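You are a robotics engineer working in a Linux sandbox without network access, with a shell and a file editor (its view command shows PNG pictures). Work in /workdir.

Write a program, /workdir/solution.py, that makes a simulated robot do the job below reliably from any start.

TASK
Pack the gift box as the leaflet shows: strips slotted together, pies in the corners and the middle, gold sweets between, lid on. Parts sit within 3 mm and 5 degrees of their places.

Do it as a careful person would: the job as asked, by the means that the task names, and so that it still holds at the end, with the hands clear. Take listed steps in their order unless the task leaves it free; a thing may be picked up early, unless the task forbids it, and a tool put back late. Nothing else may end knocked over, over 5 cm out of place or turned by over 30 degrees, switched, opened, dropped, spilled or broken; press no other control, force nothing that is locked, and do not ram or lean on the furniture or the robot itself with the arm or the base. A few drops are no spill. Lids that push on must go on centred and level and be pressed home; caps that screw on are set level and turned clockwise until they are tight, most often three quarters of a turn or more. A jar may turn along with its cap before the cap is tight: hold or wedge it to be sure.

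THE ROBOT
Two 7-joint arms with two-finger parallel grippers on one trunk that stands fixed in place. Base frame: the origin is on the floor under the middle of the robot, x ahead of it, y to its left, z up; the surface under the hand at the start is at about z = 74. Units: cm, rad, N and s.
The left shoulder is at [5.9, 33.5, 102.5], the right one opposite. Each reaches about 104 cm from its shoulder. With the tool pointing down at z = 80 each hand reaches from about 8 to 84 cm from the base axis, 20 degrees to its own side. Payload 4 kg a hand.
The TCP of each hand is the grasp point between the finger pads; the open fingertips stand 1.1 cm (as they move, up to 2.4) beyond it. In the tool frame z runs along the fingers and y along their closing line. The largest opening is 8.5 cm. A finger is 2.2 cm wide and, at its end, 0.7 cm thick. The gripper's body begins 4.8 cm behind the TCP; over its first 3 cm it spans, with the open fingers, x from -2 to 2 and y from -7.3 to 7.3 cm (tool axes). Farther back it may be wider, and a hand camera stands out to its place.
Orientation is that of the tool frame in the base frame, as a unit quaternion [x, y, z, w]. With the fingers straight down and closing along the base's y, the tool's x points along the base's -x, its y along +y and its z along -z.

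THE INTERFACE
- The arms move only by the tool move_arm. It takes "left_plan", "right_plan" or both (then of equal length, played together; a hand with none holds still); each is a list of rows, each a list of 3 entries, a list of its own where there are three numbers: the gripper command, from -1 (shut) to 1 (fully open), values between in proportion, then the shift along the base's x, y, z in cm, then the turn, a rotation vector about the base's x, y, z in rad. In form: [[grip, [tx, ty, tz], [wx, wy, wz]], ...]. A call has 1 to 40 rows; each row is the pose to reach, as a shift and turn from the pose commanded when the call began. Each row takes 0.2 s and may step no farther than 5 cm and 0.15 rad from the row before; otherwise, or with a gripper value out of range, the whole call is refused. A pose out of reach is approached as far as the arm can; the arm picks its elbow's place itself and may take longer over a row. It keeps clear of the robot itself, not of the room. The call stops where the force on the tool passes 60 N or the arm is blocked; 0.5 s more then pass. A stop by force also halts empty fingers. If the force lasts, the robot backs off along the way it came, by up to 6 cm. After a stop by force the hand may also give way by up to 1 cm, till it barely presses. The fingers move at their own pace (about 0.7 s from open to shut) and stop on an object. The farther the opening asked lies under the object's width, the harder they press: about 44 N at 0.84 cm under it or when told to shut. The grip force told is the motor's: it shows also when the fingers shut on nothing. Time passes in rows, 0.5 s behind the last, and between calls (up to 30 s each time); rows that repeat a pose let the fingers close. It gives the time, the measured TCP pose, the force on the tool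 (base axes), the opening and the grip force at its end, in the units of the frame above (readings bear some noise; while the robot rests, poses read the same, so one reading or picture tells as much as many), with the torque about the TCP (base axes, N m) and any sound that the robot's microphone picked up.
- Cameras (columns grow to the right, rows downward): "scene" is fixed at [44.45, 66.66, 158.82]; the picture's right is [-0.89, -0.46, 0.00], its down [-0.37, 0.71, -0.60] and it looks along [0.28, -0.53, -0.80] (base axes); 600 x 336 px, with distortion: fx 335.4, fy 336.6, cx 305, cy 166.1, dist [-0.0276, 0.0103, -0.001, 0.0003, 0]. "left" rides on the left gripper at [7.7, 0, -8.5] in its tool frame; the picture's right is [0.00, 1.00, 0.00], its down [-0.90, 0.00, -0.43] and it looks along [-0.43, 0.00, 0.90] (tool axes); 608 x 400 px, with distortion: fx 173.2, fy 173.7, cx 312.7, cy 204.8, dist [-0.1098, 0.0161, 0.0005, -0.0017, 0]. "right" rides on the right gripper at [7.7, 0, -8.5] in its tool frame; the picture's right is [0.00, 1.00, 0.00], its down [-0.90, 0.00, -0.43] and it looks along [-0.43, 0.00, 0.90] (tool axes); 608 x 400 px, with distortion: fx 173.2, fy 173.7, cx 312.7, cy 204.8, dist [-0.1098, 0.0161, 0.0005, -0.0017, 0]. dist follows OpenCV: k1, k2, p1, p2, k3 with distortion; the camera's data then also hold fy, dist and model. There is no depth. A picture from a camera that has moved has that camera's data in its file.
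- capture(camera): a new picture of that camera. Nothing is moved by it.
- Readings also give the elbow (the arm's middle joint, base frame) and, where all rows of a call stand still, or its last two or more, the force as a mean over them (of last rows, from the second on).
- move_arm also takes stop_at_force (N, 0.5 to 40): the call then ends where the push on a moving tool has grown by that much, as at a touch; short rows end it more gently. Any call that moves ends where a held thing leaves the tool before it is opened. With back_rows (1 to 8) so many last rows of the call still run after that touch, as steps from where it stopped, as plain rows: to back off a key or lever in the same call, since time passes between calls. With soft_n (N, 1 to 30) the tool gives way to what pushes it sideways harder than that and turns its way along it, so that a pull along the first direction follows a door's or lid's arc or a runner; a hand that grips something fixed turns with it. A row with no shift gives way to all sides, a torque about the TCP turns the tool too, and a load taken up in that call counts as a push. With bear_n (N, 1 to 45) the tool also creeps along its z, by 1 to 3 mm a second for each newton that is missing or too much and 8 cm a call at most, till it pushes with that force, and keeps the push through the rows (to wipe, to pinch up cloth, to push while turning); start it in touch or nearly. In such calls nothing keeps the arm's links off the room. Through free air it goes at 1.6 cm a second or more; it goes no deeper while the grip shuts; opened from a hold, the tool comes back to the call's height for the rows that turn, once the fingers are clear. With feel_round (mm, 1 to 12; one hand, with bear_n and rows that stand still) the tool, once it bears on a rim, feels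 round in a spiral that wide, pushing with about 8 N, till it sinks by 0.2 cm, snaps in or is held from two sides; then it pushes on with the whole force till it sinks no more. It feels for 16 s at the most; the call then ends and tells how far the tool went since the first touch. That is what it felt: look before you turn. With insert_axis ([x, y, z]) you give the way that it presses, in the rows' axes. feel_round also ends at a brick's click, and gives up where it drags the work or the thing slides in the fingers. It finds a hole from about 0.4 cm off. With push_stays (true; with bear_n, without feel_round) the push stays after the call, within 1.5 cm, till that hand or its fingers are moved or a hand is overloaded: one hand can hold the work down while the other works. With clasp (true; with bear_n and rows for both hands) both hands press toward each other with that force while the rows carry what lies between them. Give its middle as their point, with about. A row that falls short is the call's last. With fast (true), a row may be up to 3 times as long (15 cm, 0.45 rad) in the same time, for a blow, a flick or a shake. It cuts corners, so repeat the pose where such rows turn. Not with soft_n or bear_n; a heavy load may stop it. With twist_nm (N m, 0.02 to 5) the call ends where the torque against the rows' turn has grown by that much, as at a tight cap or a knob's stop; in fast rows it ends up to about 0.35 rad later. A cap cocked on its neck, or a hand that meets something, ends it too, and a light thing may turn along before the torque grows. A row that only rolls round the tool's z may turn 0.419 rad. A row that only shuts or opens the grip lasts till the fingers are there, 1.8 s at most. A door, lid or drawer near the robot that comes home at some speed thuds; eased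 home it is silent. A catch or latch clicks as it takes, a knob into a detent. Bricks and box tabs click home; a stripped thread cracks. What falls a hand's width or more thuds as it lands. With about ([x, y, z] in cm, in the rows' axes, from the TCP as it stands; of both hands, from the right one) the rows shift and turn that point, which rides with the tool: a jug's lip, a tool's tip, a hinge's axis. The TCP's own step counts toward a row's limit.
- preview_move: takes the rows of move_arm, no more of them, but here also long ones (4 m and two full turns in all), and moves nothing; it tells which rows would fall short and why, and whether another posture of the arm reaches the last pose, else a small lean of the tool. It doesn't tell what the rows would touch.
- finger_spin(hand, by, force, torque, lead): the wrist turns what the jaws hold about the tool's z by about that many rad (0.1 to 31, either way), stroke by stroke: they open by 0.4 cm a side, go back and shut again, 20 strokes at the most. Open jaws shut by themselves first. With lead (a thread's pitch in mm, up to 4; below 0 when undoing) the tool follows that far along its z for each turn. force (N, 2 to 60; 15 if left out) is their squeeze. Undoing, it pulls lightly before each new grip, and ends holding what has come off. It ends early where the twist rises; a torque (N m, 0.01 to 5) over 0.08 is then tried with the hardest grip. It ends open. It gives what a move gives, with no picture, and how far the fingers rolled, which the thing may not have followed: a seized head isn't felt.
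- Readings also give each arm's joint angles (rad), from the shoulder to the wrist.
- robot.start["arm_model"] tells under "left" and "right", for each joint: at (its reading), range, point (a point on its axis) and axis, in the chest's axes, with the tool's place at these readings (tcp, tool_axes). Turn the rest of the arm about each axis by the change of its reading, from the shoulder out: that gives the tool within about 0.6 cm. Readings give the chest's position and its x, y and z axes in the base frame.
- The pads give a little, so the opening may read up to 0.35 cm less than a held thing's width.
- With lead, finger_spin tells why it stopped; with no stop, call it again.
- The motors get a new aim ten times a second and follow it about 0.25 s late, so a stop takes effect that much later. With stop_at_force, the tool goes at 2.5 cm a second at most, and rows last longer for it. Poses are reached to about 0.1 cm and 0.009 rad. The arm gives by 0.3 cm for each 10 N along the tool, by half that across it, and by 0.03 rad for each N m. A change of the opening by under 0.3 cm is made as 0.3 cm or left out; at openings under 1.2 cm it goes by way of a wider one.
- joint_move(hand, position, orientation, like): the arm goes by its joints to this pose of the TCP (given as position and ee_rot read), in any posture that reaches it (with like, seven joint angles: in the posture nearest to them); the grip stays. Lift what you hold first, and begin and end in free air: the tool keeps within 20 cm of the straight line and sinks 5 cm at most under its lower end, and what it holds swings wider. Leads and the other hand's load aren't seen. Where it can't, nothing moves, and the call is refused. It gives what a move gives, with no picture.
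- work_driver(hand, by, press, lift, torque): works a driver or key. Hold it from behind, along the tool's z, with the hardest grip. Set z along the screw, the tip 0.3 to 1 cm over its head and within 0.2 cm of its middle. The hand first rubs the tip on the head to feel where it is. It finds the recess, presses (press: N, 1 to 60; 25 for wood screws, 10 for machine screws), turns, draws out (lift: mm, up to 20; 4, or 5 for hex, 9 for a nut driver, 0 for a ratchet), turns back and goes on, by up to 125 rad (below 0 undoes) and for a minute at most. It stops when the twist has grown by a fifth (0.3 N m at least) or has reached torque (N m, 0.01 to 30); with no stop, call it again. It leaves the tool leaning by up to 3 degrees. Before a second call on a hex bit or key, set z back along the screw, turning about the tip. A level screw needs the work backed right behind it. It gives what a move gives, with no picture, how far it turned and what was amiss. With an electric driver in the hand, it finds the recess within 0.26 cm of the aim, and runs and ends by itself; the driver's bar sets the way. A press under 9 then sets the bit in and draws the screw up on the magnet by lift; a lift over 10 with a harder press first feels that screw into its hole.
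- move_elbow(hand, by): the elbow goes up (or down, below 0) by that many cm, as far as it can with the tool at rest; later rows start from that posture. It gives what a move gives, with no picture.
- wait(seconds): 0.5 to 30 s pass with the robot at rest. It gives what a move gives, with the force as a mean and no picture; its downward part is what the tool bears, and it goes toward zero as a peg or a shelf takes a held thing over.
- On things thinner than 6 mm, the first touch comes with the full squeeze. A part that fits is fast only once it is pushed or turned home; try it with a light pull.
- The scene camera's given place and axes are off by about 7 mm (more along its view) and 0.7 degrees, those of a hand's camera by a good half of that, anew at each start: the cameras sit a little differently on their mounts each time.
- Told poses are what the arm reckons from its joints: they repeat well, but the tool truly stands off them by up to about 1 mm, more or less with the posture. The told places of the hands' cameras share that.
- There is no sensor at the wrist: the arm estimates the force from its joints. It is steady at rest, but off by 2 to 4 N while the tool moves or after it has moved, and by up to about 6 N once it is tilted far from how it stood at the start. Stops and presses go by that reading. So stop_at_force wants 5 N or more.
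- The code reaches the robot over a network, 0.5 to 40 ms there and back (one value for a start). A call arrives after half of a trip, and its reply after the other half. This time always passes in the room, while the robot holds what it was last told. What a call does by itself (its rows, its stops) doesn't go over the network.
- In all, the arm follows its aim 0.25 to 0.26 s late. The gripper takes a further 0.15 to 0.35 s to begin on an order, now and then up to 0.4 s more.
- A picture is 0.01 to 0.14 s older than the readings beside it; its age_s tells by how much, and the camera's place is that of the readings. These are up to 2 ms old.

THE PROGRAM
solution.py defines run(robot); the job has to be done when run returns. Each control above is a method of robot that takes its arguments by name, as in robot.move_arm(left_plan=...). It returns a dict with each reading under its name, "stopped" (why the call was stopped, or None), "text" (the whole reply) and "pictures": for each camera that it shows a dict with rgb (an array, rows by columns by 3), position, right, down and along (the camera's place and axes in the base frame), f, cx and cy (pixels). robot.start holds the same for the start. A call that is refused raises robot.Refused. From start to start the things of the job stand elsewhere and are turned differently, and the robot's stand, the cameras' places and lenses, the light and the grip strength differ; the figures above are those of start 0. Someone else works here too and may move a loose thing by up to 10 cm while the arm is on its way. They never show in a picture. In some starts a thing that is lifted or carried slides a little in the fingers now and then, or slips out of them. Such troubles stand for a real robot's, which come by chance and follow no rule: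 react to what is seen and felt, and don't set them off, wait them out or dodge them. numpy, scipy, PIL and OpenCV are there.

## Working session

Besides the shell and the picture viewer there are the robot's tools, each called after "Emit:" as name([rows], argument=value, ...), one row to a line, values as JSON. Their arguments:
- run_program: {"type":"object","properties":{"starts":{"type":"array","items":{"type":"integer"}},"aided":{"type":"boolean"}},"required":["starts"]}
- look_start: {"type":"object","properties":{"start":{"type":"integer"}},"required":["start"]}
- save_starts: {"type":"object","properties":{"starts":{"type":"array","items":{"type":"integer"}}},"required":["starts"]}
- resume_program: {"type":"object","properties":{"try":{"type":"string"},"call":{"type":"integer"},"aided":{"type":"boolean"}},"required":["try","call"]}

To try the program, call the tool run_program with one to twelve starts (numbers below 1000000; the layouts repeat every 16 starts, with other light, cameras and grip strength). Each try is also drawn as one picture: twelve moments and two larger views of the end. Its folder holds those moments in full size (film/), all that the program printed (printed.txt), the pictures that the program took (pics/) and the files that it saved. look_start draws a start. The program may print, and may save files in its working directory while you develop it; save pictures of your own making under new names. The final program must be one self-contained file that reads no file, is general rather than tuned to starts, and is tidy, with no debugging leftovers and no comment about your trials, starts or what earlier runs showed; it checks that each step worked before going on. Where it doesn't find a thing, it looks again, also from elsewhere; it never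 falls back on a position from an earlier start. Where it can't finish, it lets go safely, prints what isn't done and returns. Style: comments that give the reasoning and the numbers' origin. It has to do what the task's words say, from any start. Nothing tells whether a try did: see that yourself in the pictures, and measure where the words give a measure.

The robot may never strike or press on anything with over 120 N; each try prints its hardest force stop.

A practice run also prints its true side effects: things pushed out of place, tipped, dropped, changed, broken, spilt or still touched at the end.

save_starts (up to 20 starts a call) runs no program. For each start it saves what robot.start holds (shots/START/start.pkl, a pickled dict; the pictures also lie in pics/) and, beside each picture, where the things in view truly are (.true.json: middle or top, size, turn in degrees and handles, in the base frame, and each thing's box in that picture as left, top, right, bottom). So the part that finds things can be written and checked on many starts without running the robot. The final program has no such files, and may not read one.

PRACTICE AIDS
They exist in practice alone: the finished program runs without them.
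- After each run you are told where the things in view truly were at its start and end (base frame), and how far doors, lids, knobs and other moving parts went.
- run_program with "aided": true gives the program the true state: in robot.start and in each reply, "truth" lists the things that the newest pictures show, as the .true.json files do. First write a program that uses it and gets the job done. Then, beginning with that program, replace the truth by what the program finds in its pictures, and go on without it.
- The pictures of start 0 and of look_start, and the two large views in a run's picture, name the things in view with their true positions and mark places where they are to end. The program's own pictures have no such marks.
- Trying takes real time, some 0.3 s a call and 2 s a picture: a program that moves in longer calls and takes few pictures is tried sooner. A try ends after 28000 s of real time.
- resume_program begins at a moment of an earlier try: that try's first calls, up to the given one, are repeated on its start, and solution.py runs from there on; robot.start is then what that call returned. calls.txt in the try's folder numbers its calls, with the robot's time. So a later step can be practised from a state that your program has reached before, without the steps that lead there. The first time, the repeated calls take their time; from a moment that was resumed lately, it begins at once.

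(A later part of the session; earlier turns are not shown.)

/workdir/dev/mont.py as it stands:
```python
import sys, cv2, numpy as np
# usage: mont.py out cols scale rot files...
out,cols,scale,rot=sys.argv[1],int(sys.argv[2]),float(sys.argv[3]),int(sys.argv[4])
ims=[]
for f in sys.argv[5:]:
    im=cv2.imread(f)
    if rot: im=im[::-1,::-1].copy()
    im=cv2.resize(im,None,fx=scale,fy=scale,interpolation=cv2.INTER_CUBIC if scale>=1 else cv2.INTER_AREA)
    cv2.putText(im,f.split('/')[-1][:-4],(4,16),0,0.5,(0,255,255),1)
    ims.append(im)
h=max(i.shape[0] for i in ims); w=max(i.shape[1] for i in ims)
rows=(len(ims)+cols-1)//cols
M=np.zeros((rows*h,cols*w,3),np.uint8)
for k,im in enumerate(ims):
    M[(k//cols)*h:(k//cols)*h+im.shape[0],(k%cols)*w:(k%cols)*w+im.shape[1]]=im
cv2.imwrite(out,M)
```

```bash
cd /workdir && cat runs/014_start3/log.txt | cut -c1-200 | sed -n 8,190p
```

```text
>> fetch_box #5
   #6 t13 r 8 [-7.97,-8.05,-5.] -> [39.96,-30.06,98.] w8.50/8.53 g0.2 F [0.5,0.7,1.2] j7 2.29 e [15, -45, 142] 
   #7 t17 l 17 [9.9,-13.93,-18.56] -> [57.86,8.04,84.38] w3.40/3.45 g0.1 F [-2.2,2.3,0.1] j7 1.04 e [35, 22, 131] 
   #8 capture left
  FIT see_box wooden n247 s0.98 [67.,8.18,78.59] step [0.45,-0.03,0.39,-0.25,-0.27,-0.47,0.32] TRUE-est [-0.5,0.22,-0.39] tilt 0 
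   #9 t18 l 2 [0.49,0.06,-2.88] -> [58.35,8.14,81.55] w3.40/3.45 g0.1 F [-0.4,1.2,0.6] j7 1.04 e [36, 22, 130] 
   #10 t20 l 6 [-0.,-0.,-2.05] -> [58.36,8.11,79.51] w3.40/3.45 g0.0 F [-0.6,1.,0.6] j7 1.04 e [37, 21, 129] 
   #11 t21 l 1 [0.,0.,0.] -> [58.35,8.1,79.54] w0.00/0.68 g27.8 F [-1.1,1.,1.1] j7 1.04 e [37, 21, 129] 
   #12 t26 l 16 [-10.39,-6.,0.] -> [47.97,2.13,79.49] w0.00/0.68 g27.3 F [0.,2.5,1.1] j7 0.86 e [31, 17, 132] 
   #13 t28 l 1 [0.,0.,0.] -> [47.97,2.13,79.5] w2.50/2.55 g0.0 F [0.2,3.1,0.3] j7 0.86 e [31, 17, 132] 
   #14 t29 l 3 [0.,0.,6.] -> [47.98,2.14,85.58] w2.50/2.55 g0.1 F [0.1,1.5,-0.6] j7 0.86 e [29, 19, 135] 
   #15 capture left
  FIT see_box wooden n253 s1.00 [57.06,2.17,78.56] step [0.44,-0.09,0.36,-0.21,-0.29,-0.17,0.26] TRUE-est [-0.46,0.23,-0.36] tilt 0 
>> touch_floor #15
   #16 t30 l 2 [0.,0.,2.42] -> [47.96,2.11,87.94] w2.50/2.55 g0.0 F [-0.2,2.1,0.5] j7 0.86 e [28, 20, 136] 
   #17 t33 l 11 [-7.96,27.89,10.06] -> [40.02,30.,98.02] w2.50/2.55 g0.1 F [-0.7,1.1,0.] j7 2.56 e [13, 37, 144] 
   #18 t36 r 11 [17.06,32.18,-12.8] -> [57.15,2.06,85.28] w0.00/0.00 g20.7 F [-0.1,-0.6,0.9] j7 2.28 e [42, -24, 123] 
   #19 capture right
  FIT see_box wooden n229 s1.00 [56.57,2.09,77.55] step [-0.49,-0.08,-0.65,-0.14,0.21,0.83,0.02] TRUE-est [0.03,0.31,0.65] tilt 0 
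   #20 t40 r 15 [-0.,-0.,-7.16] -> [57.12,2.08,78.1] w0.00/0.00 g21.0 F [1.9,0.,0.8] j7 2.24 e [43, -24, 120] 
   #21 t43 r 18 [-0.,-0.,-2.68] -> [57.15,2.09,76.82] w0.00/0.00 g20.5 F [-0.4,0.7,2.3] j7 2.23 e [44, -24, 119] stopped in row 12 (right hand): the force on the tool changed by as much as was asked; 
   #22 t44 r 3 [0.,0.,7.] -> [57.13,2.05,83.63] w0.00/0.00 g20.4 F [0.7,0.1,1.5] j7 2.27 e [42, -24, 122] 
>> calibrate #22
   #23 t46 r 3 [2.33,0.82,5.27] -> [59.39,2.96,89.] w8.50/8.53 g0.1 F [1.2,-0.5,0.7] j7 2.46 e [41, -23, 123] 
   #24 capture right
  FIT calibrate wooden n296 s1.00 [56.61,2.05,77.53] step [0.04,-0.04,-0.57,-0.29,0.3,0.02,0.03] TRUE-est [-0.01,0.35,0.67] tilt 0 
   #25 t48 r 9 [-2.82,-0.87,-4.1] -> [56.57,2.,84.89] w8.50/8.53 g0.0 F [1.3,-0.4,1.8] j7 1.40 e [37, -20, 128] 
   #26 capture right
  FIT calibrate wooden n296 s1.00 [56.58,2.08,77.54] step [0.01,-0.01,-0.56,-0.36,0.56,-0.1,0.05] TRUE-est [0.02,0.32,0.66] tilt 0 
   #27 t51 r 11 [0.75,-2.71,5.23] -> [57.36,-0.72,90.1] w8.50/8.53 g0.1 F [1.2,0.,-0.7] j7 1.10 e [39, -31, 128] 
   #28 capture right
  FIT calibrate wooden n288 s1.00 [56.27,2.49,77.58] step [-0.29,0.4,-0.52,0.13,0.19,0.06,0.05] TRUE-est [0.33,-0.09,0.62] tilt 0 
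   #29 t54 r 9 [-0.79,2.81,-4.2] -> [56.57,2.15,85.9] w8.50/8.53 g0.1 F [2.,-1.2,1.3] j7 0.23 e [37, -20, 128] 
   #30 capture right
  FIT calibrate wooden n276 s0.99 [56.45,2.43,77.55] step [-0.11,0.34,-0.55,0.4,0.17,-0.03,0.03] TRUE-est [0.15,-0.03,0.65] tilt 0 
   #31 t56 r 9 [1.12,-0.02,1.48] -> [57.71,2.07,87.43] w8.50/8.53 g0.1 F [0.,0.3,0.7] j7 -0.36 e [40, -15, 119] 
   #32 capture right
  FIT calibrate wooden n296 s1.00 [56.44,2.52,77.59] step [-0.12,0.43,-0.51,0.48,-0.08,-0.09,0.01] TRUE-est [0.16,-0.12,0.61] tilt 0 
  FIT calibrate wooden n1436 s1.00 [56.59,2.31,78.1] step [0.02,0.22,0.,0.,0.,-0.44,0.04] TRUE-est [0.01,0.09,0.1] tilt 0 mount [0.13,0.17,-0.49,-0.32,0.21,0.6]
  FIT calibrate wooden n1436 s1.00 [56.59,2.31,78.1] step [-0.,0.,0.,0.,0.,-0.,0.04] TRUE-est [0.01,0.09,0.1] tilt 0 mount [0.13,0.17,-0.49,-0.32,0.21,0.6]
>> calibrate #32
   #33 t61 r 21 [-17.02,-30.83,10.06] -> [40.66,-28.71,97.47] w8.50/8.53 g0.0 F [1.5,0.2,0.5] j7 2.21 e [16, -43, 142] 
   #34 t62 r 2 [-0.66,-1.29,0.43] -> [39.98,-30.05,97.83] w8.50/8.53 g0.1 F [1.8,0.6,0.3] j7 2.35 e [15, -43, 142] 
   #35 t65 l 10 [19.51,-28.26,-9.1] -> [59.47,1.68,88.85] w8.50/8.53 g0.1 F [0.4,0.9,0.7] j7 2.52 e [39, 24, 127] 
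   #36 capture left
  FIT calibrate wooden n296 s1.00 [56.29,2.04,78.55] step [-0.3,-0.27,0.45,-0.13,0.43,-0.4,0.32] TRUE-est [0.31,0.36,-0.35] tilt 0 
   #37 t67 l 9 [-2.88,0.63,-3.95] -> [56.62,2.35,84.93] w8.50/8.53 g0.1 F [-1.5,2.1,0.7] j7 1.53 e [33, 19, 131] 
   #38 capture left
  FIT calibrate wooden n286 s0.98 [56.59,1.88,78.47] step [0.,-0.43,0.37,-0.12,0.16,-0.46,0.44] TRUE-est [0.01,0.52,-0.27] tilt 0 
   #39 t70 l 11 [0.55,2.8,5.19] -> [57.23,5.15,90.2] w8.50/8.53 g0.0 F [-0.4,0.7,0.6] j7 1.30 e [35, 29, 133] 
   #40 capture left
  FIT calibrate wooden n284 s0.99 [57.03,2.23,78.53] step [0.45,-0.09,0.43,-0.16,-0.16,-0.31,0.34] TRUE-est [-0.43,0.17,-0.33] tilt 0 
   #41 t73 l 9 [-0.64,-2.84,-4.3] -> [56.5,2.32,85.78] w8.50/8.53 g0.0 F [-0.9,1.4,0.2] j7 0.41 e [34, 19, 131] 
   #42 capture left
  FIT calibrate wooden n270 s0.99 [57.12,2.5,78.55] step [0.54,0.18,0.45,0.03,-0.35,-0.4,0.22] TRUE-est [-0.52,-0.1,-0.35] tilt 0 
   #43 t75 l 9 [1.98,-0.4,1.6] -> [58.53,1.91,87.42] w8.50/8.53 g0.1 F [-1.9,1.,0.2] j7 -0.27 e [39, 15, 121] 
   #44 capture left
  FIT calibrate wooden n289 s0.99 [56.97,2.83,78.5] step [0.4,0.51,0.4,0.27,-0.42,-0.53,0.44] TRUE-est [-0.37,-0.43,-0.3] tilt 0 
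  FIT calibrate wooden n1431 s0.99 [56.59,2.44,78.1] step [0.,0.13,0.,0.,0.,-0.17,0.4] TRUE-est [0.01,-0.04,0.1] tilt 0 mount [0.38,-0.12,0.48,-0.34,0.29,-0.12]
  FIT calibrate wooden n1431 s0.99 [56.59,2.44,78.1] step [0.,-0.,0.,0.,0.,-0.,0.4] TRUE-est [0.01,-0.04,0.1] tilt 0 mount [0.38,-0.12,0.48,-0.34,0.29,-0.12]
>> pick_strip #44
   #45 t79 l 13 [-0.7,31.08,-0.72] -> [57.82,33.05,86.7] w8.50/8.53 g0.1 F [-1.4,1.8,1.7] j7 1.37 e [32, 37, 135] 
   #46 capture left
>> seek #46
   #47 t81 l 4 [-4.87,-1.48,-6.3] -> [52.92,31.5,80.37] w2.20/2.15 g0.1 F [-0.5,1.5,0.6] j7 1.31 e [33, 36, 135] 
   #48 capture left
  FIT pick_strip card n101 s0.97 [53.,31.62,75.6] step [0.05,-0.06,0.,0.,0.,0.15,0.03] TRUE-est [-0.,-0.02,0.1] tilt 0 
   #49 t81 l 1 [0.08,0.12,-0.47] -> [53.08,31.65,80.01] w2.20/2.15 g0.1 F [-1.5,2.2,0.6] j7 1.31 e [33, 36, 135] 
   #50 t82 l 1 [-0.08,-0.03,-0.11] -> [52.9,31.6,79.86] w2.20/2.15 g0.1 F [-0.7,1.8,0.2] j7 1.30 e [33, 36, 135] 
   #51 t83 l 1 [0.1,0.02,0.04] -> [53.11,31.6,79.84] w2.20/2.15 g0.0 F [-1.,2.,-0.6] j7 1.31 e [33, 36, 134] 
   #52 t84 l 1 [-0.11,0.02,0.06] -> [52.93,31.68,79.97] w2.20/2.15 g0.2 F [-0.6,1.5,0.3] j7 1.30 e [33, 36, 135] 
   #53 t86 l 6 [-0.,-0.,-2.07] -> [52.98,31.63,77.89] w2.20/2.15 g0.0 F [-0.5,1.1,1.5] j7 1.29 e [34, 36, 134] 
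   #54 t87 l 1 [0.,0.,0.] -> [52.98,31.64,77.89] w0.00/0.28 g22.3 F [-0.4,1.1,1.5] j7 1.29 e [34, 36, 134] 
   #55 t88 l 3 [0.,0.,1.5] -> [52.98,31.67,79.42] w0.00/0.28 g23.2 F [-0.9,1.6,0.8] j7 1.29 e [33, 36, 134] 
>> place_strip #55
   #56 t89 l 3 [0.,0.,3.98] -> [52.92,31.64,83.39] w0.00/0.28 g22.4 F [-0.3,3.1,0.7] j7 1.31 e [31, 36, 136] 
   #57 t92 l 11 [6.48,-29.14,0.01] -> [59.44,2.46,83.36] w0.00/0.28 g23.0 F [-0.5,1.8,1.8] j7 0.96 e [37, 19, 128] 
   #58 t93 l 2 [-0.04,0.04,-1.27] -> [59.41,2.56,82.05] w0.00/0.28 g23.2 F [-1.,2.,-0.1] j7 0.94 e [37, 19, 127] 
   #59 capture left
  FIT place_strip card n45 s0.98 [59.39,2.56,79.76] step [0.,0.02,0.,0.,0.,-0.22,-0.26] TRUE-est [0.01,-0.06,0.04] tilt 0 
  FIT see_box wooden n207 s0.95 [56.58,2.45,78.1] step [-0.01,0.01,0.,0.,0.,0.01,0.17] TRUE-est [0.02,-0.05,0.1] tilt 0 
   #60 t94 l 1 [0.,-0.06,0.04] -> [59.37,2.52,82.21] w0.00/0.28 g22.7 F [-0.9,1.3,0.5] j7 0.94 e [37, 19, 128] 
   #61 t94 l 1 [0.04,-0.02,-0.12] -> [59.38,2.45,81.94] w0.00/0.28 g22.8 F [0.5,2.1,0.3] j7 0.94 e [37, 19, 127] 
   #62 t95 l 1 [0.03,0.05,0.15] -> [59.47,2.57,82.22] w0.00/0.28 g22.6 F [-0.8,1.3,1.3] j7 0.95 e [37, 19, 127] 
   #63 t96 l 1 [-0.06,-0.07,-0.13] -> [59.43,2.44,82.04] w0.00/0.28 g23.0 F [-0.2,2.1,0.5] j7 0.93 e [37, 19, 127] 
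   #64 t100 l 18 [-0.,-0.,-4.35] -> [59.45,2.45,77.78] w0.00/0.28 g22.6 F [-0.8,0.5,4.3] j7 0.93 e [38, 19, 125] 
   #65 t101 l 1 [0.,0.,0.] -> [59.42,2.43,77.68] w1.60/1.60 g0.1 F [-0.5,0.7,1.9] j7 0.93 e [38, 19, 125] 
   #66 t103 l 4 [0.,0.,6.] -> [59.44,2.43,83.69] w1.60/1.60 g0.0 F [-0.5,2.3,0.9] j7 0.94 e [36, 19, 128] 
>> pick_strip #66
   #67 t105 l 9 [-1.61,30.56,3.01] -> [57.75,33.05,86.69] w8.50/8.53 g0.0 F [-1.2,1.7,0.7] j7 1.38 e [32, 37, 135] 
   #68 capture left
>> seek #68
   #69 t107 l 3 [-1.17,-1.12,-6.29] -> [56.59,31.9,80.4] w2.20/2.25 g0.0 F [0.,1.9,1.4] j7 1.32 e [35, 36, 133] 
   #70 capture left
  FIT pick_strip card n98 s0.94 [56.55,31.87,75.6] step [-0.05,0.04,0.,0.,0.,0.25,0.08] TRUE-est [0.05,-0.07,0.1] tilt 0 
   #71 t108 l 1 [-0.04,-0.03,-0.5] -> [56.47,31.84,79.83] w2.20/2.25 g0.0 F [-1.2,1.3,1.2] j7 1.32 e [35, 36, 133] 
   #72 t108 l 1 [0.08,0.03,0.07] -> [56.69,31.84,80.01] w2.20/2.25 g0.0 F [-2.6,0.7,1.2] j7 1.32 e [35, 37, 133] 
   #73 t109 l 1 [-0.14,0.03,-0.11] -> [56.54,31.87,79.85] w2.20/2.25 g0.0 F [-1.6,1.3,0.8] j7 1.32 e [35, 37, 133] 
   #74 t110 l 1 [0.01,0.,0.05] -> [56.55,31.86,79.87] w2.20/2.25 g0.0 F [-1.6,1.1,0.8] j7 1.32 e [35, 37, 133] 
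   #75 t112 l 5 [-0.,-0.,-1.97] -> [56.56,31.89,77.94] w2.20/2.25 g0.0 F [-0.3,1.,0.6] j7 1.32 e [36, 37, 132] 
   #76 t113 l 1 [0.,0.,0.] -> [56.55,31.87,77.93] w0.00/0.28 g23.0 F [-1.,1.6,0.7] j7 1.31 e [36, 36, 132] 
   #77 t114 l 3 [0.,0.,1.5] -> [56.57,31.89,79.5] w0.00/0.28 g22.5 F [-1.9,2.1,0.6] j7 1.31 e [35, 36, 133] 
>> place_strip #77
   #78 t115 l 3 [0.,0.,3.9] -> [56.53,31.9,83.37] w0.00/0.28 g23.0 F [-2.,0.3,1.3] j7 1.32 e [33, 37, 135] 
   #79 t118 l 11 [-2.77,-29.47,0.03] -> [53.74,2.5,83.33] w0.00/0.28 g22.3 F [0.2,3.,1.3] j7 0.87 e [34, 20, 131] 
   #80 t119 l 2 [0.02,-0.07,-1.2] -> [53.8,2.32,82.15] w0.00/0.28 g22.4 F [-1.1,0.8,1.3] j7 0.86 e [34, 19, 131] 
   #81 capture left
  FIT place_strip card n45 s0.98 [53.8,2.31,79.82] step [0.,0.01,0.,0.,0.,-0.21,-0.25] TRUE-est [-0.,-0.01,0.08] tilt 0 
  FIT see_box wooden n190 s0.91 [56.62,2.42,78.1] step [0.04,-0.03,0.,0.,0.,0.11,0.28] TRUE-est [-0.02,-0.02,0.1] tilt 0 
   #82 t120 l 1 [0.01,0.07,-0.02] -> [53.79,2.47,82.17] w0.00/0.28 g22.9 F [-1.7,1.4,0.3] j7 0.86 e [34, 19, 131] 
   #83 t121 l 1 [0.02,-0.08,-0.04] -> [53.79,2.33,82.09] w0.00/0.28 g23.3 F [-0.3,1.5,0.9] j7 0.86 e [34, 20, 131] 
   #84 t122 l 1 [0.02,0.06,0.04] -> [53.87,2.41,82.1] w0.00/0.28 g22.6 F [-0.6,1.3,-0.7] j7 0.87 e [34, 20, 130] 
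   #85 t122 l 1 [-0.06,-0.02,0.03] -> [53.75,2.41,82.22] w0.00/0.28 g22.8 F [-1.1,1.5,-0.6] j7 0.86 e [34, 20, 131] 
   #86 t127 l 18 [-0.,-0.,-4.49] -> [53.78,2.38,77.83] w0.00/0.28 g22.9 F [-2.1,1.9,2.5] j7 0.84 e [35, 18, 129] stopped in row 18 (left hand): the force on the tool changed by as much as was asked; t
   #87 t128 l 1 [0.,0.,0.] -> [53.78,2.38,77.83] w1.60/1.60 g0.0 F [-2.1,1.9,2.3] j7 0.84 e [35, 18, 129] 
   #88 t129 l 4 [0.,0.,6.] -> [53.78,2.34,83.86] w1.60/1.60 g0.0 F [-1.3,2.6,-0.2] j7 0.85 e [34, 20, 132] 
>> pick_strip #88
   #89 t132 l 9 [4.05,30.65,2.84] -> [57.82,33.04,86.61] w8.50/8.47 g0.1 F [-0.9,1.7,0.5] j7 1.37 e [32, 37, 135] 
   #90 capture left
>> seek #90
   #91 t134 l 3 [2.34,-0.91,-6.21] -> [60.15,32.13,80.46] w2.20/2.25 g0.1 F [-1.,1.3,-0.3] j7 1.33 e [36, 37, 132] 
   #92 capture left
  FIT pick_strip card n96 s0.92 [60.16,32.12,75.6] step [-0.01,-0.,0.,0.,0.,0.,0.07] TRUE-est [-0.06,-0.02,0.1] tilt 180 
   #93 t135 l 1 [0.01,-0.01,-0.56] -> [60.25,32.12,79.94] w2.20/2.25 g0.0 F [-0.5,1.6,1.1] j7 1.34 e [37, 37, 131] 
   #94 t135 l 1 [-0.09,-0.,-0.04] -> [60.06,32.13,79.9] w2.20/2.25 g0.0 F [-1.1,1.4,1.] j7 1.34 e [37, 37, 131] 
   #95 t136 l 1 [0.1,-0.01,0.] -> [60.17,32.14,79.84] w2.20/2.25 g0.0 F [1.2,1.4,0.4] j7 1.33 e [37, 37, 131] 
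   #96 t137 l 1 [-0.01,-0.02,0.06] -> [60.18,32.12,79.95] w2.20/2.25 g0.1 F [-0.4,1.7,1.1] j7 1.34 e [37, 37, 131] 
   #97 t139 l 6 [-0.,-0.,-2.05] -> [60.17,32.13,77.91] w2.20/2.25 g0.0 F [-1.,1.1,0.9] j7 1.33 e [37, 37, 130] 
   #98 t140 l 1 [0.,0.,0.] -> [60.17,32.13,77.91] w0.00/0.28 g23.0 F [-1.1,1.1,0.9] j7 1.33 e [37, 37, 130] 
   #99 t141 l 3 [0.,0.,1.5] -> [60.19,32.17,79.45] w0.00/0.28 g23.0 F [-1.6,1.4,0.5] j7 1.35 e [37, 36, 131] 
>> place_strip #99
   #100 t142 l 3 [0.,0.,3.95] -> [60.17,32.09,83.35] w0.00/0.28 g22.5 F [-0.7,1.7,0.3] j7 1.36 e [35, 37, 133] 
   #101 t146 l 14 [-3.51,-32.49,0.05] -> [56.64,-0.43,83.4] w0.00/0.28 g23.1 F [-1.6,1.9,-0.1] j7 2.23 e [39, 23, 127] 
   #102 t147 l 2 [0.02,0.03,-1.29] -> [56.68,-0.35,82.14] w0.00/0.28 g22.7 F [0.1,2.8,0.8] j7 2.23 e [39, 22, 126] 
   #103 capture left
  FIT place_strip card n45 s0.96 [56.65,-0.34,79.83] step [-0.03,0.,0.,0.,0.,-0.31,-0.2] TRUE-est [0.05,-0.06,0.07] tilt 180 
  FIT see_box wooden n209 s0.97 [56.58,2.46,78.1] step [-0.04,0.04,0.,0.,0.,0.26,0.19] TRUE-est [0.02,-0.06,0.1] tilt 0 
   #104 t148 l 1 [-0.02,-0.01,-0.03] -> [56.68,-0.31,82.11] w0.00/0.28 g22.9 F [-0.7,1.7,0.9] j7 2.23 e [39, 23, 126] 
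   #105 t148 l 1 [-0.02,-0.05,0.] -> [56.68,-0.44,82.06] w0.00/0.28 g23.0 F [-0.6,2.3,0.5] j7 2.22 e [39, 22, 126] 
   #106 t149 l 1 [-0.02,0.08,0.05] -> [56.62,-0.34,82.18] w0.00/0.28 g23.0 F [-0.8,1.1,0.6] j7 2.21 e [39, 23, 126] 
   #107 t150 l 1 [0.04,-0.02,-0.07] -> [56.62,-0.33,82.06] w0.00/0.28 g22.3 F [-0.9,1.3,0.4] j7 2.22 e [39, 22, 126] 
   #108 t154 l 18 [-0.,-0.,-4.35] -> [56.66,-0.39,77.79] w0.00/0.28 g22.9 F [-1.3,1.3,3.4] j7 2.20 e [41, 22, 124] 
   #109 t155 l 1 [0.,0.,0.] -> [56.63,-0.38,77.68] w1.60/1.60 g0.0 F [-1.4,1.4,1.7] j7 2.20 e [40, 22, 124] 
   #110 t157 l 4 [0.,0.,6.] -> [56.66,-0.39,83.72] w1.60/1.60 g0.1 F [0.2,1.9,1.] j7 2.23 e [39, 23, 127] 
>> pick_strip #110
   #111 t160 l 13 [1.17,33.38,2.98] -> [57.81,33.05,86.68] w8.50/8.47 g0.0 F [-1.8,1.8,1.1] j7 1.37 e [32, 37, 135] 
   #112 capture left
>> seek #112
   #113 t162 l 4 [5.95,-0.69,-6.28] -> [63.77,32.32,80.42] w2.20/2.20 g0.1 F [-1.4,2.3,0.1] j7 1.36 e [38, 36, 129] 
   #114 capture left
  FIT pick_strip card n92 s0.88 [63.74,32.38,75.6] step [0.02,0.02,0.,0.,0.,0.15,0.1] TRUE-est [-0.04,-0.08,0.1] tilt 180 
   #115 t163 l 1 [-0.03,0.06,-0.52] -> [63.75,32.4,79.86] w2.20/2.20 g0.0 F [-0.7,2.2,0.6] j7 1.36 e [38, 37, 129] 
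   #116 t164 l 1 [-0.01,-0.02,0.04] -> [63.67,32.36,79.92] w2.20/2.20 g0.0 F [-0.8,1.1,1.4] j7 1.36 e [38, 37, 129] 
   #117 t164 l 1 [0.07,0.02,-0.02] -> [63.82,32.37,79.92] w2.20/2.20 g0.0 F [0.6,0.7,-0.2] j7 1.36 e [38, 37, 129] 
   #118 t165 l 1 [-0.08,0.01,-0.02] -> [63.72,32.48,79.88] w2.20/2.20 g0.1 F [-1.3,1.1,0.7] j7 1.37 e [39, 37, 129] 
   #119 t167 l 5 [-0.,-0.,-1.98] -> [63.72,32.41,77.86] w2.20/2.20 g0.0 F [-0.6,1.2,1.3] j7 1.36 e [39, 37, 128] 
   #120 t168 l 1 [0.,0.,0.] -> [63.71,32.41,77.86] w0.00/0.28 g23.0 F [-0.5,1.2,1.2] j7 1.36 e [39, 37, 128] 
   #121 t169 l 3 [0.,0.,1.5] -> [63.73,32.43,79.44] w0.00/0.28 g23.3 F [-0.7,1.5,1.4] j7 1.36 e [39, 37, 129] 
>> place_strip #121
   #122 t170 l 3 [0.,0.,3.96] -> [63.75,32.41,83.4] w0.00/0.28 g22.4 F [0.5,1.7,0.8] j7 1.37 e [37, 37, 130] 
   #123 t174 l 14 [-7.2,-27.13,0.] -> [56.5,5.27,83.33] w0.00/0.28 g23.0 F [-1.5,2.,0.4] j7 2.26 e [38, 27, 128] 
   #124 t175 l 2 [0.05,0.01,-1.27] -> [56.58,5.19,82.1] w0.00/0.28 g23.0 F [-0.6,2.2,1.8] j7 2.27 e [39, 26, 128] 
   #125 capture left
  FIT place_strip card n46 s0.98 [56.52,5.21,79.84] step [-0.04,0.03,0.,0.,0.,-0.27,-0.19] TRUE-est [-0.02,-0.01,0.16] tilt 180 
  FIT see_box wooden n205 s0.98 [56.56,2.45,78.1] step [-0.02,-0.01,0.,0.,0.,0.,0.16] TRUE-est [0.04,-0.05,0.1] tilt 0 
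   #126 t176 l 1 [0.,0.05,-0.04] -> [56.57,5.38,82.09] w0.00/0.28 g22.6 F [-0.9,1.5,0.6] j7 2.27 e [39, 27, 128] 
   #127 t176 l 1 [0.01,-0.14,-0.03] -> [56.63,5.21,82.] w0.00/0.28 g22.9 F [-0.8,1.7,0.3] j7 2.26 e [39, 26, 128] 
   #128 t177 l 1 [-0.05,0.03,0.06] -> [56.58,5.26,82.1] w0.00/0.28 g22.8 F [-0.4,2.2,0.9] j7 2.26 e [39, 26, 128] 
   #129 t178 l 1 [0.,-0.02,-0.04] -> [56.58,5.22,82.05] w0.00/0.28 g23.2 F [-1.5,1.9,0.9] j7 2.27 e [39, 26, 128] 
   #130 t182 l 18 [-0.,-0.,-4.39] -> [56.58,5.21,77.76] w0.00/0.28 g22.4 F [-1.,2.1,2.7] j7 2.25 e [40, 26, 126] 
   #131 t183 l 1 [0.,0.,0.] -> [56.58,5.21,77.66] w1.60/1.60 g0.0 F [-1.6,1.6,1.2] j7 2.25 e [40, 26, 126] 
   #132 t184 l 4 [0.,0.,6.] -> [56.56,5.19,83.66] w1.60/1.60 g0.1 F [-0.5,1.2,1.3] j7 2.28 e [38, 27, 129] 
>> fetch_box #132
   #133 t186 l 3 [0.,0.,4.24] -> [56.54,5.16,87.88] w1.60/1.60 g0.1 F [0.2,1.6,0.4] j7 2.30 e [37, 27, 130] 
   #134 t188 l 9 [-16.54,24.84,10.02] -> [39.89,30.04,97.9] w1.60/1.60 g0.1 F [-1.5,2.1,-0.1] j7 2.54 e [13, 38, 144] 
>> pick_treat #134
>> seek #134
   #135 t191 r 7 [21.82,-0.64,-9.91] -> [61.87,-30.61,87.99] w8.50/8.53 g0.0 F [-0.7,0.4,-0.4] j7 2.23 e [36, -45, 130] 
   #136 capture right
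   #137 t193 r 3 [-3.02,1.7,-6.09] -> [58.78,-28.89,81.95] w4.90/4.92 g0.1 F [1.3,-0.1,1.4] j7 2.12 e [37, -44, 129] 
   #138 t193 r 1 [0.07,-0.02,-0.67] -> [58.86,-28.95,81.22] w4.90/4.92 g0.1 F [0.3,-0.3,0.4] j7 2.12 e [37, -44, 129] 
   #139 capture right
  FIT pick_treat pie n60 s1.00 [58.39,-28.73,74.7] step [0.01,-0.04,0.,0.,0.,0.,0.05]  
```

```bash
cd /workdir && cat runs/014_start3/log.txt | cut -c1-180 | sed -n 191,300p; ls runs/014_start3/pics | grep png | tail -22 | tr '\n' ' '
```

```text
   #140 t194 r 1 [-0.02,0.01,-0.74] -> [58.86,-28.9,80.52] w4.90/4.92 g0.0 F [1.4,1.,1.] j7 2.11 e [37, -44, 128] 
   #141 t195 r 1 [-0.02,-0.04,-0.04] -> [58.79,-28.97,80.52] w4.90/4.92 g0.0 F [0.1,0.6,0.7] j7 2.12 e [37, -44, 128] 
   #142 t196 r 1 [0.05,0.03,-0.04] -> [58.84,-28.88,80.44] w4.90/4.92 g0.2 F [0.9,0.2,1.6] j7 2.11 e [37, -44, 128] 
   #143 t196 r 1 [0.,-0.06,0.04] -> [58.91,-28.99,80.44] w4.90/4.92 g0.1 F [0.6,1.3,0.4] j7 2.11 e [37, -44, 128] 
   #144 t198 r 6 [-0.,-0.,-2.16] -> [58.84,-28.99,78.33] w4.90/4.92 g0.0 F [-0.4,0.3,2.1] j7 2.09 e [38, -44, 127] 
   #145 t200 r 1 [0.,0.,0.] -> [58.85,-29.,78.3] w3.32/3.27 g5.9 F [-0.6,0.1,5.] j7 2.09 e [38, -44, 127] 
>> place_treat #145
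   #146 t202 r 4 [0.,0.,5.1] -> [58.83,-28.99,83.33] w3.32/3.27 g4.8 F [-0.1,0.6,0.6] j7 2.13 e [36, -44, 130] 
   #147 t206 r 16 [2.9,36.78,0.07] -> [61.86,7.73,83.47] w3.32/3.27 g5.8 F [1.3,-0.5,1.8] j7 0.09 e [39, -13, 119] 
   #148 t207 r 2 [-0.13,0.06,-1.27] -> [61.71,7.76,82.17] w3.32/3.27 g5.8 F [-0.1,-0.3,1.4] j7 0.07 e [39, -13, 119] 
   #149 capture right
  FIT place_treat pie n18 s0.46 [61.92,8.22,78.57] step [0.04,-0.16,0.,0.,0.,0.,-0.12]  
PRINT a pie: the pie is not in the fingers as it was
>> let_go #149
   #150 t211 r 24 [-0.,-0.,-5.77] -> [61.75,7.75,78.94] w3.32/3.27 g6.4 F [0.3,-1.2,2.7] j7 0.07 e [40, -13, 118] stopped in row 17 (right hand): the force on the tool changed by a
   #151 t213 r 1 [0.,0.,0.] -> [61.67,7.82,78.93] w4.07/4.08 g0.0 F [0.8,-0.7,0.] j7 0.07 e [40, -13, 118] 
   #152 t214 r 4 [0.,0.,5.47] -> [61.63,7.82,84.4] w4.07/4.08 g0.1 F [0.2,-0.6,-0.5] j7 0.08 e [39, -13, 120] 
>> pick_treat #152
>> seek #152
   #153 t216 r 2 [0.,0.,1.] -> [61.62,7.85,85.36] w8.50/8.53 g0.0 F [0.,-0.3,0.] j7 0.08 e [38, -13, 120] 
   #154 t220 r 17 [1.35,-30.55,2.54] -> [62.98,-22.76,87.91] w8.50/8.53 g0.1 F [0.7,-0.4,0.9] j7 2.27 e [38, -39, 129] 
   #155 capture right
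   #156 t222 r 3 [-3.36,1.06,-6.01] -> [59.63,-21.63,81.93] w4.90/4.92 g0.1 F [1.,1.1,0.9] j7 2.15 e [39, -39, 128] 
   #157 t223 r 1 [-0.01,-0.07,-0.65] -> [59.62,-21.74,81.25] w4.90/4.92 g0.1 F [0.4,0.3,2.3] j7 2.15 e [39, -40, 128] 
   #158 capture right
  FIT pick_treat pie n60 s1.00 [59.17,-21.57,74.7] step [0.03,-0.01,0.,0.,0.,0.,0.08] TRUE-est [0.03,0.07,0.15] tilt 0 
   #159 t223 r 1 [0.02,0.02,-0.77] -> [59.58,-21.69,80.5] w4.90/4.92 g0.0 F [-0.1,-0.9,1.1] j7 2.13 e [39, -39, 128] 
   #160 t224 r 1 [0.06,-0.03,-0.02] -> [59.71,-21.71,80.46] w4.90/4.92 g0.1 F [0.7,0.3,2.4] j7 2.14 e [39, -39, 128] 
   #161 t225 r 1 [-0.07,-0.01,0.02] -> [59.58,-21.81,80.46] w4.90/4.92 g0.1 F [1.1,-0.1,2.2] j7 2.14 e [39, -40, 128] 
   #162 t226 r 1 [0.06,0.09,0.02] -> [59.68,-21.66,80.52] w4.90/4.92 g0.1 F [1.,-0.9,0.7] j7 2.15 e [39, -40, 127] 
   #163 t227 r 6 [-0.,-0.,-2.24] -> [59.66,-21.65,78.31] w4.90/4.92 g0.1 F [0.3,0.7,2.2] j7 2.14 e [40, -39, 126] 
   #164 t229 r 1 [0.,0.,0.] -> [59.65,-21.65,78.39] w3.32/3.33 g4.8 F [-0.3,0.3,4.3] j7 2.14 e [40, -39, 126] 
>> place_treat #164
   #165 t230 r 4 [0.,0.,5.01] -> [59.72,-21.64,83.35] w3.32/3.33 g4.8 F [1.,-0.4,-0.1] j7 2.17 e [38, -40, 129] 
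   #166 t234 r 17 [2.03,29.47,0.05] -> [61.69,7.84,83.31] w3.32/3.33 g5.1 F [0.8,-0.3,0.8] j7 0.10 e [38, -13, 120] 
   #167 t235 r 2 [0.06,-0.01,-1.02] -> [61.8,7.83,82.29] w3.32/3.33 g4.5 F [0.7,0.2,2.6] j7 0.10 e [39, -13, 119] 
   #168 capture right
  FIT place_treat pie n20 s0.51 [62.01,8.23,78.6] step [0.03,-0.14,0.,0.,0.,0.,-0.08] TRUE-est [-0.01,-0.03,-4.05] tilt 0 
PRINT a pie: the pie is not in the fingers as it was
>> let_go #168
   #169 t239 r 24 [-0.,-0.,-5.89] -> [61.89,7.84,79.44] w3.32/3.25 g4.3 F [0.2,-0.5,2.8] j7 0.09 e [39, -12, 119] stopped in row 16 (right hand): the force on the tool changed by a
   #170 t240 r 1 [0.,0.,0.] -> [61.73,7.82,79.32] w4.05/4.08 g0.0 F [1.1,-0.2,1.5] j7 0.09 e [39, -12, 118] 
   #171 t241 r 4 [0.,0.,5.08] -> [61.84,7.82,84.47] w4.05/4.08 g0.1 F [0.3,0.3,-0.1] j7 0.10 e [38, -13, 120] 
>> pick_treat #171
>> seek #171
   #172 t243 r 2 [0.,0.,0.93] -> [61.79,7.8,85.38] w8.50/8.53 g0.1 F [1.,0.1,-0.7] j7 0.10 e [38, -13, 120] 
   #173 t247 r 18 [2.03,-22.89,2.52] -> [63.82,-15.08,87.84] w8.50/8.53 g0.1 F [-0.1,0.3,0.9] j7 2.33 e [40, -33, 127] 
   #174 capture right
   #175 t249 r 3 [-3.54,0.58,-5.94] -> [60.23,-14.52,81.93] w4.90/4.92 g0.0 F [1.1,-0.3,2.] j7 2.23 e [40, -34, 127] 
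   #176 t250 r 1 [0.05,0.02,-0.65] -> [60.33,-14.48,81.26] w4.90/4.92 g0.1 F [1.6,-0.1,2.1] j7 2.23 e [40, -34, 127] 
   #177 capture right
  FIT pick_treat pie n59 s0.98 [59.9,-14.46,74.7] step [0.12,-0.03,0.,0.,0.,0.,0.08] TRUE-est [0.,0.16,0.15] tilt 0 
   #178 t250 r 1 [0.06,-0.07,-0.78] -> [60.41,-14.57,80.53] w4.90/4.92 g0.0 F [0.6,1.,1.1] j7 2.23 e [40, -33, 127] 
   #179 t251 r 1 [-0.02,0.02,-0.05] -> [60.42,-14.58,80.49] w4.90/4.92 g0.0 F [0.4,0.9,0.4] j7 2.21 e [40, -33, 127] 
   #180 t252 r 1 [-0.03,0.03,-0.01] -> [60.32,-14.49,80.45] w4.90/4.92 g0.1 F [0.2,-0.5,1.] j7 2.22 e [40, -33, 127] 
   #181 t253 r 1 [0.07,-0.06,0.03] -> [60.4,-14.57,80.45] w4.90/4.92 g0.1 F [0.7,0.5,1.8] j7 2.23 e [40, -33, 127] 
   #182 t254 r 6 [-0.,-0.,-2.17] -> [60.43,-14.55,78.34] w4.90/4.92 g0.0 F [0.1,0.2,1.3] j7 2.21 e [41, -33, 126] 
   #183 t256 r 1 [0.,0.,0.] -> [60.42,-14.54,78.41] w3.32/3.33 g5.8 F [-0.2,-0.3,2.4] j7 2.21 e [41, -33, 126] 
>> place_treat #183
   #184 t257 r 3 [0.,0.,4.99] -> [60.44,-14.61,83.34] w3.32/3.33 g5.1 F [0.3,-0.4,0.6] j7 2.24 e [39, -34, 128] 
   #185 t261 r 17 [1.28,22.41,0.06] -> [61.64,7.8,83.3] w3.32/3.33 g5.1 F [0.7,-0.8,1.1] j7 0.13 e [38, -12, 120] 
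   #186 t262 r 2 [0.08,-0.,-0.99] -> [61.86,7.8,82.65] w3.32/3.27 g4.9 F [0.1,-2.,5.1] j7 0.11 e [38, -12, 120] 
   #187 capture right
  FIT place_treat pie n19 s0.50 [62.04,8.12,78.94] step [0.2,-0.12,0.,0.,0.,0.,-0.05] TRUE-est [0.06,0.18,0.31] tilt 3 
PRINT a pie: the pie is not in the fingers as it was
>> let_go #187
   #188 t264 r 25 [-0.,-0.,-6.25] -> [61.87,7.81,81.1] w3.32/3.25 g4.3 F [1.5,-0.2,5.2] j7 0.11 e [38, -12, 120] stopped in row 10 (right hand): the force on the tool changed by as
   #189 t265 r 1 [0.,0.,0.] -> [61.75,7.83,80.99] w4.05/4.08 g0.1 F [1.7,-0.2,2.5] j7 0.11 e [38, -12, 119] 
   #190 t267 r 3 [0.,0.,3.41] -> [61.76,7.82,84.44] w4.05/4.08 g0.1 F [0.6,-0.9,0.7] j7 0.12 e [38, -12, 121] 
>> pick_treat #190
>> seek #190
   #191 t268 r 2 [0.,0.,0.96] -> [61.73,7.83,85.34] w8.50/8.53 g0.0 F [0.1,1.2,0.4] j7 0.12 e [38, -12, 121] 
   #192 t272 r 16 [8.24,-31.47,2.56] -> [69.96,-23.65,87.84] w8.50/8.53 g0.2 F [0.,0.7,0.9] j7 2.43 e [41, -36, 125] 
   #193 capture right
   #194 t274 r 3 [-3.15,1.19,-5.94] -> [66.9,-22.45,81.91] w4.90/4.92 g0.1 F [0.1,0.,1.8] j7 2.34 e [41, -36, 125] 
   #195 t274 r 1 [-0.09,-0.01,-0.63] -> [66.77,-22.52,81.36] w4.90/4.92 g0.1 F [2.1,-0.2,0.3] j7 2.33 e [41, -36, 125] 
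   #196 capture right
  FIT pick_treat pie n60 s1.00 [66.29,-22.31,74.7] step [-0.03,-0.04,0.,0.,0.,0.,0.07] TRUE-est [0.11,0.11,0.15] tilt 0 
   #197 t275 r 1 [-0.,0.04,-0.88] -> [66.8,-22.44,80.48] w4.90/4.92 g0.1 F [0.4,-0.9,1.] j7 2.33 e [42, -36, 125] 
   #198 t276 r 1 [-0.03,-0.04,0.] -> [66.71,-22.41,80.43] w4.90/4.92 g0.0 F [1.5,0.6,1.6] j7 2.32 e [42, -36, 125] 
   #199 t277 r 1 [0.06,-0.07,0.05] -> [66.8,-22.5,80.44] w4.90/4.92 g0.1 F [-0.4,0.7,0.] j7 2.33 e [42, -36, 125] 
   #200 t278 r 1 [-0.03,0.02,0.04] -> [66.79,-22.48,80.54] w4.90/4.92 g0.1 F [0.6,0.,1.2] j7 2.33 e [42, -36, 125] 
   #201 t279 r 6 [-0.,-0.,-2.26] -> [66.81,-22.48,78.24] w4.90/4.92 g0.1 F [0.6,-0.5,1.3] j7 2.32 e [42, -36, 124] 
   #202 t281 r 1 [0.,0.,0.] -> [66.79,-22.45,78.25] w3.32/3.40 g5.3 F [0.7,0.2,0.3] j7 2.32 e [42, -36, 124] stopped in row 1 (right hand): the held thing left the tool; the comman
>> place_treat #202
   #203 t282 r 4 [0.,0.,5.15] -> [66.73,-22.41,82.7] w3.32/3.35 g0.0 F [0.4,-0.6,1.1] j7 2.33 e [41, -36, 126] stopped in row 4 (right hand): the held thing left the tool; the comm
PRINT a pie: the right arm was stopped: stopped in row 4 (right hand): the held thing left the tool; the commanded pose is now the measured one
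>> let_go #203
   #204 t287 r 26 [-0.,-0.,-6.3] -> [66.75,-22.4,78.95] w3.32/3.35 g0.3 F [0.2,0.1,2.8] j7 2.32 e [42, -36, 124] stopped in row 19 (right hand): the force on the tool changed by as
   #205 t288 r 1 [0.,0.,0.] -> [66.77,-22.4,78.88] w4.15/4.15 g0.0 F [1.8,-0.7,2.1] j7 2.32 e [42, -36, 124] 
   #206 t289 r 4 [0.,0.,5.52] -> [66.76,-22.43,84.44] w4.15/4.15 g0.1 F [0.9,0.7,0.4] j7 2.34 e [41, -36, 126] 
PRINT not done: gave up on a pie
>> let_go #206
060_left.png 073_left.png 084_left.png 087_left.png 100_left.png 110_left.png 113_left.png 125_left.png 136_left.png 138_left.png 150_left.png 162_right.png 166_right.png 177_right.png 184_right.png 187_right.png 198_right.png 205_right.png 208_right.png 219_right.png 225_right.png 228_right.png 
```

```bash
cd /workdir/runs/014_start3/pics && python3 /workdir/dev/mont.py /tmp/m.png 2 1.3 1 177_right.png 198_right.png 219_right.png 228_right.png
```

```text
(no output)
```

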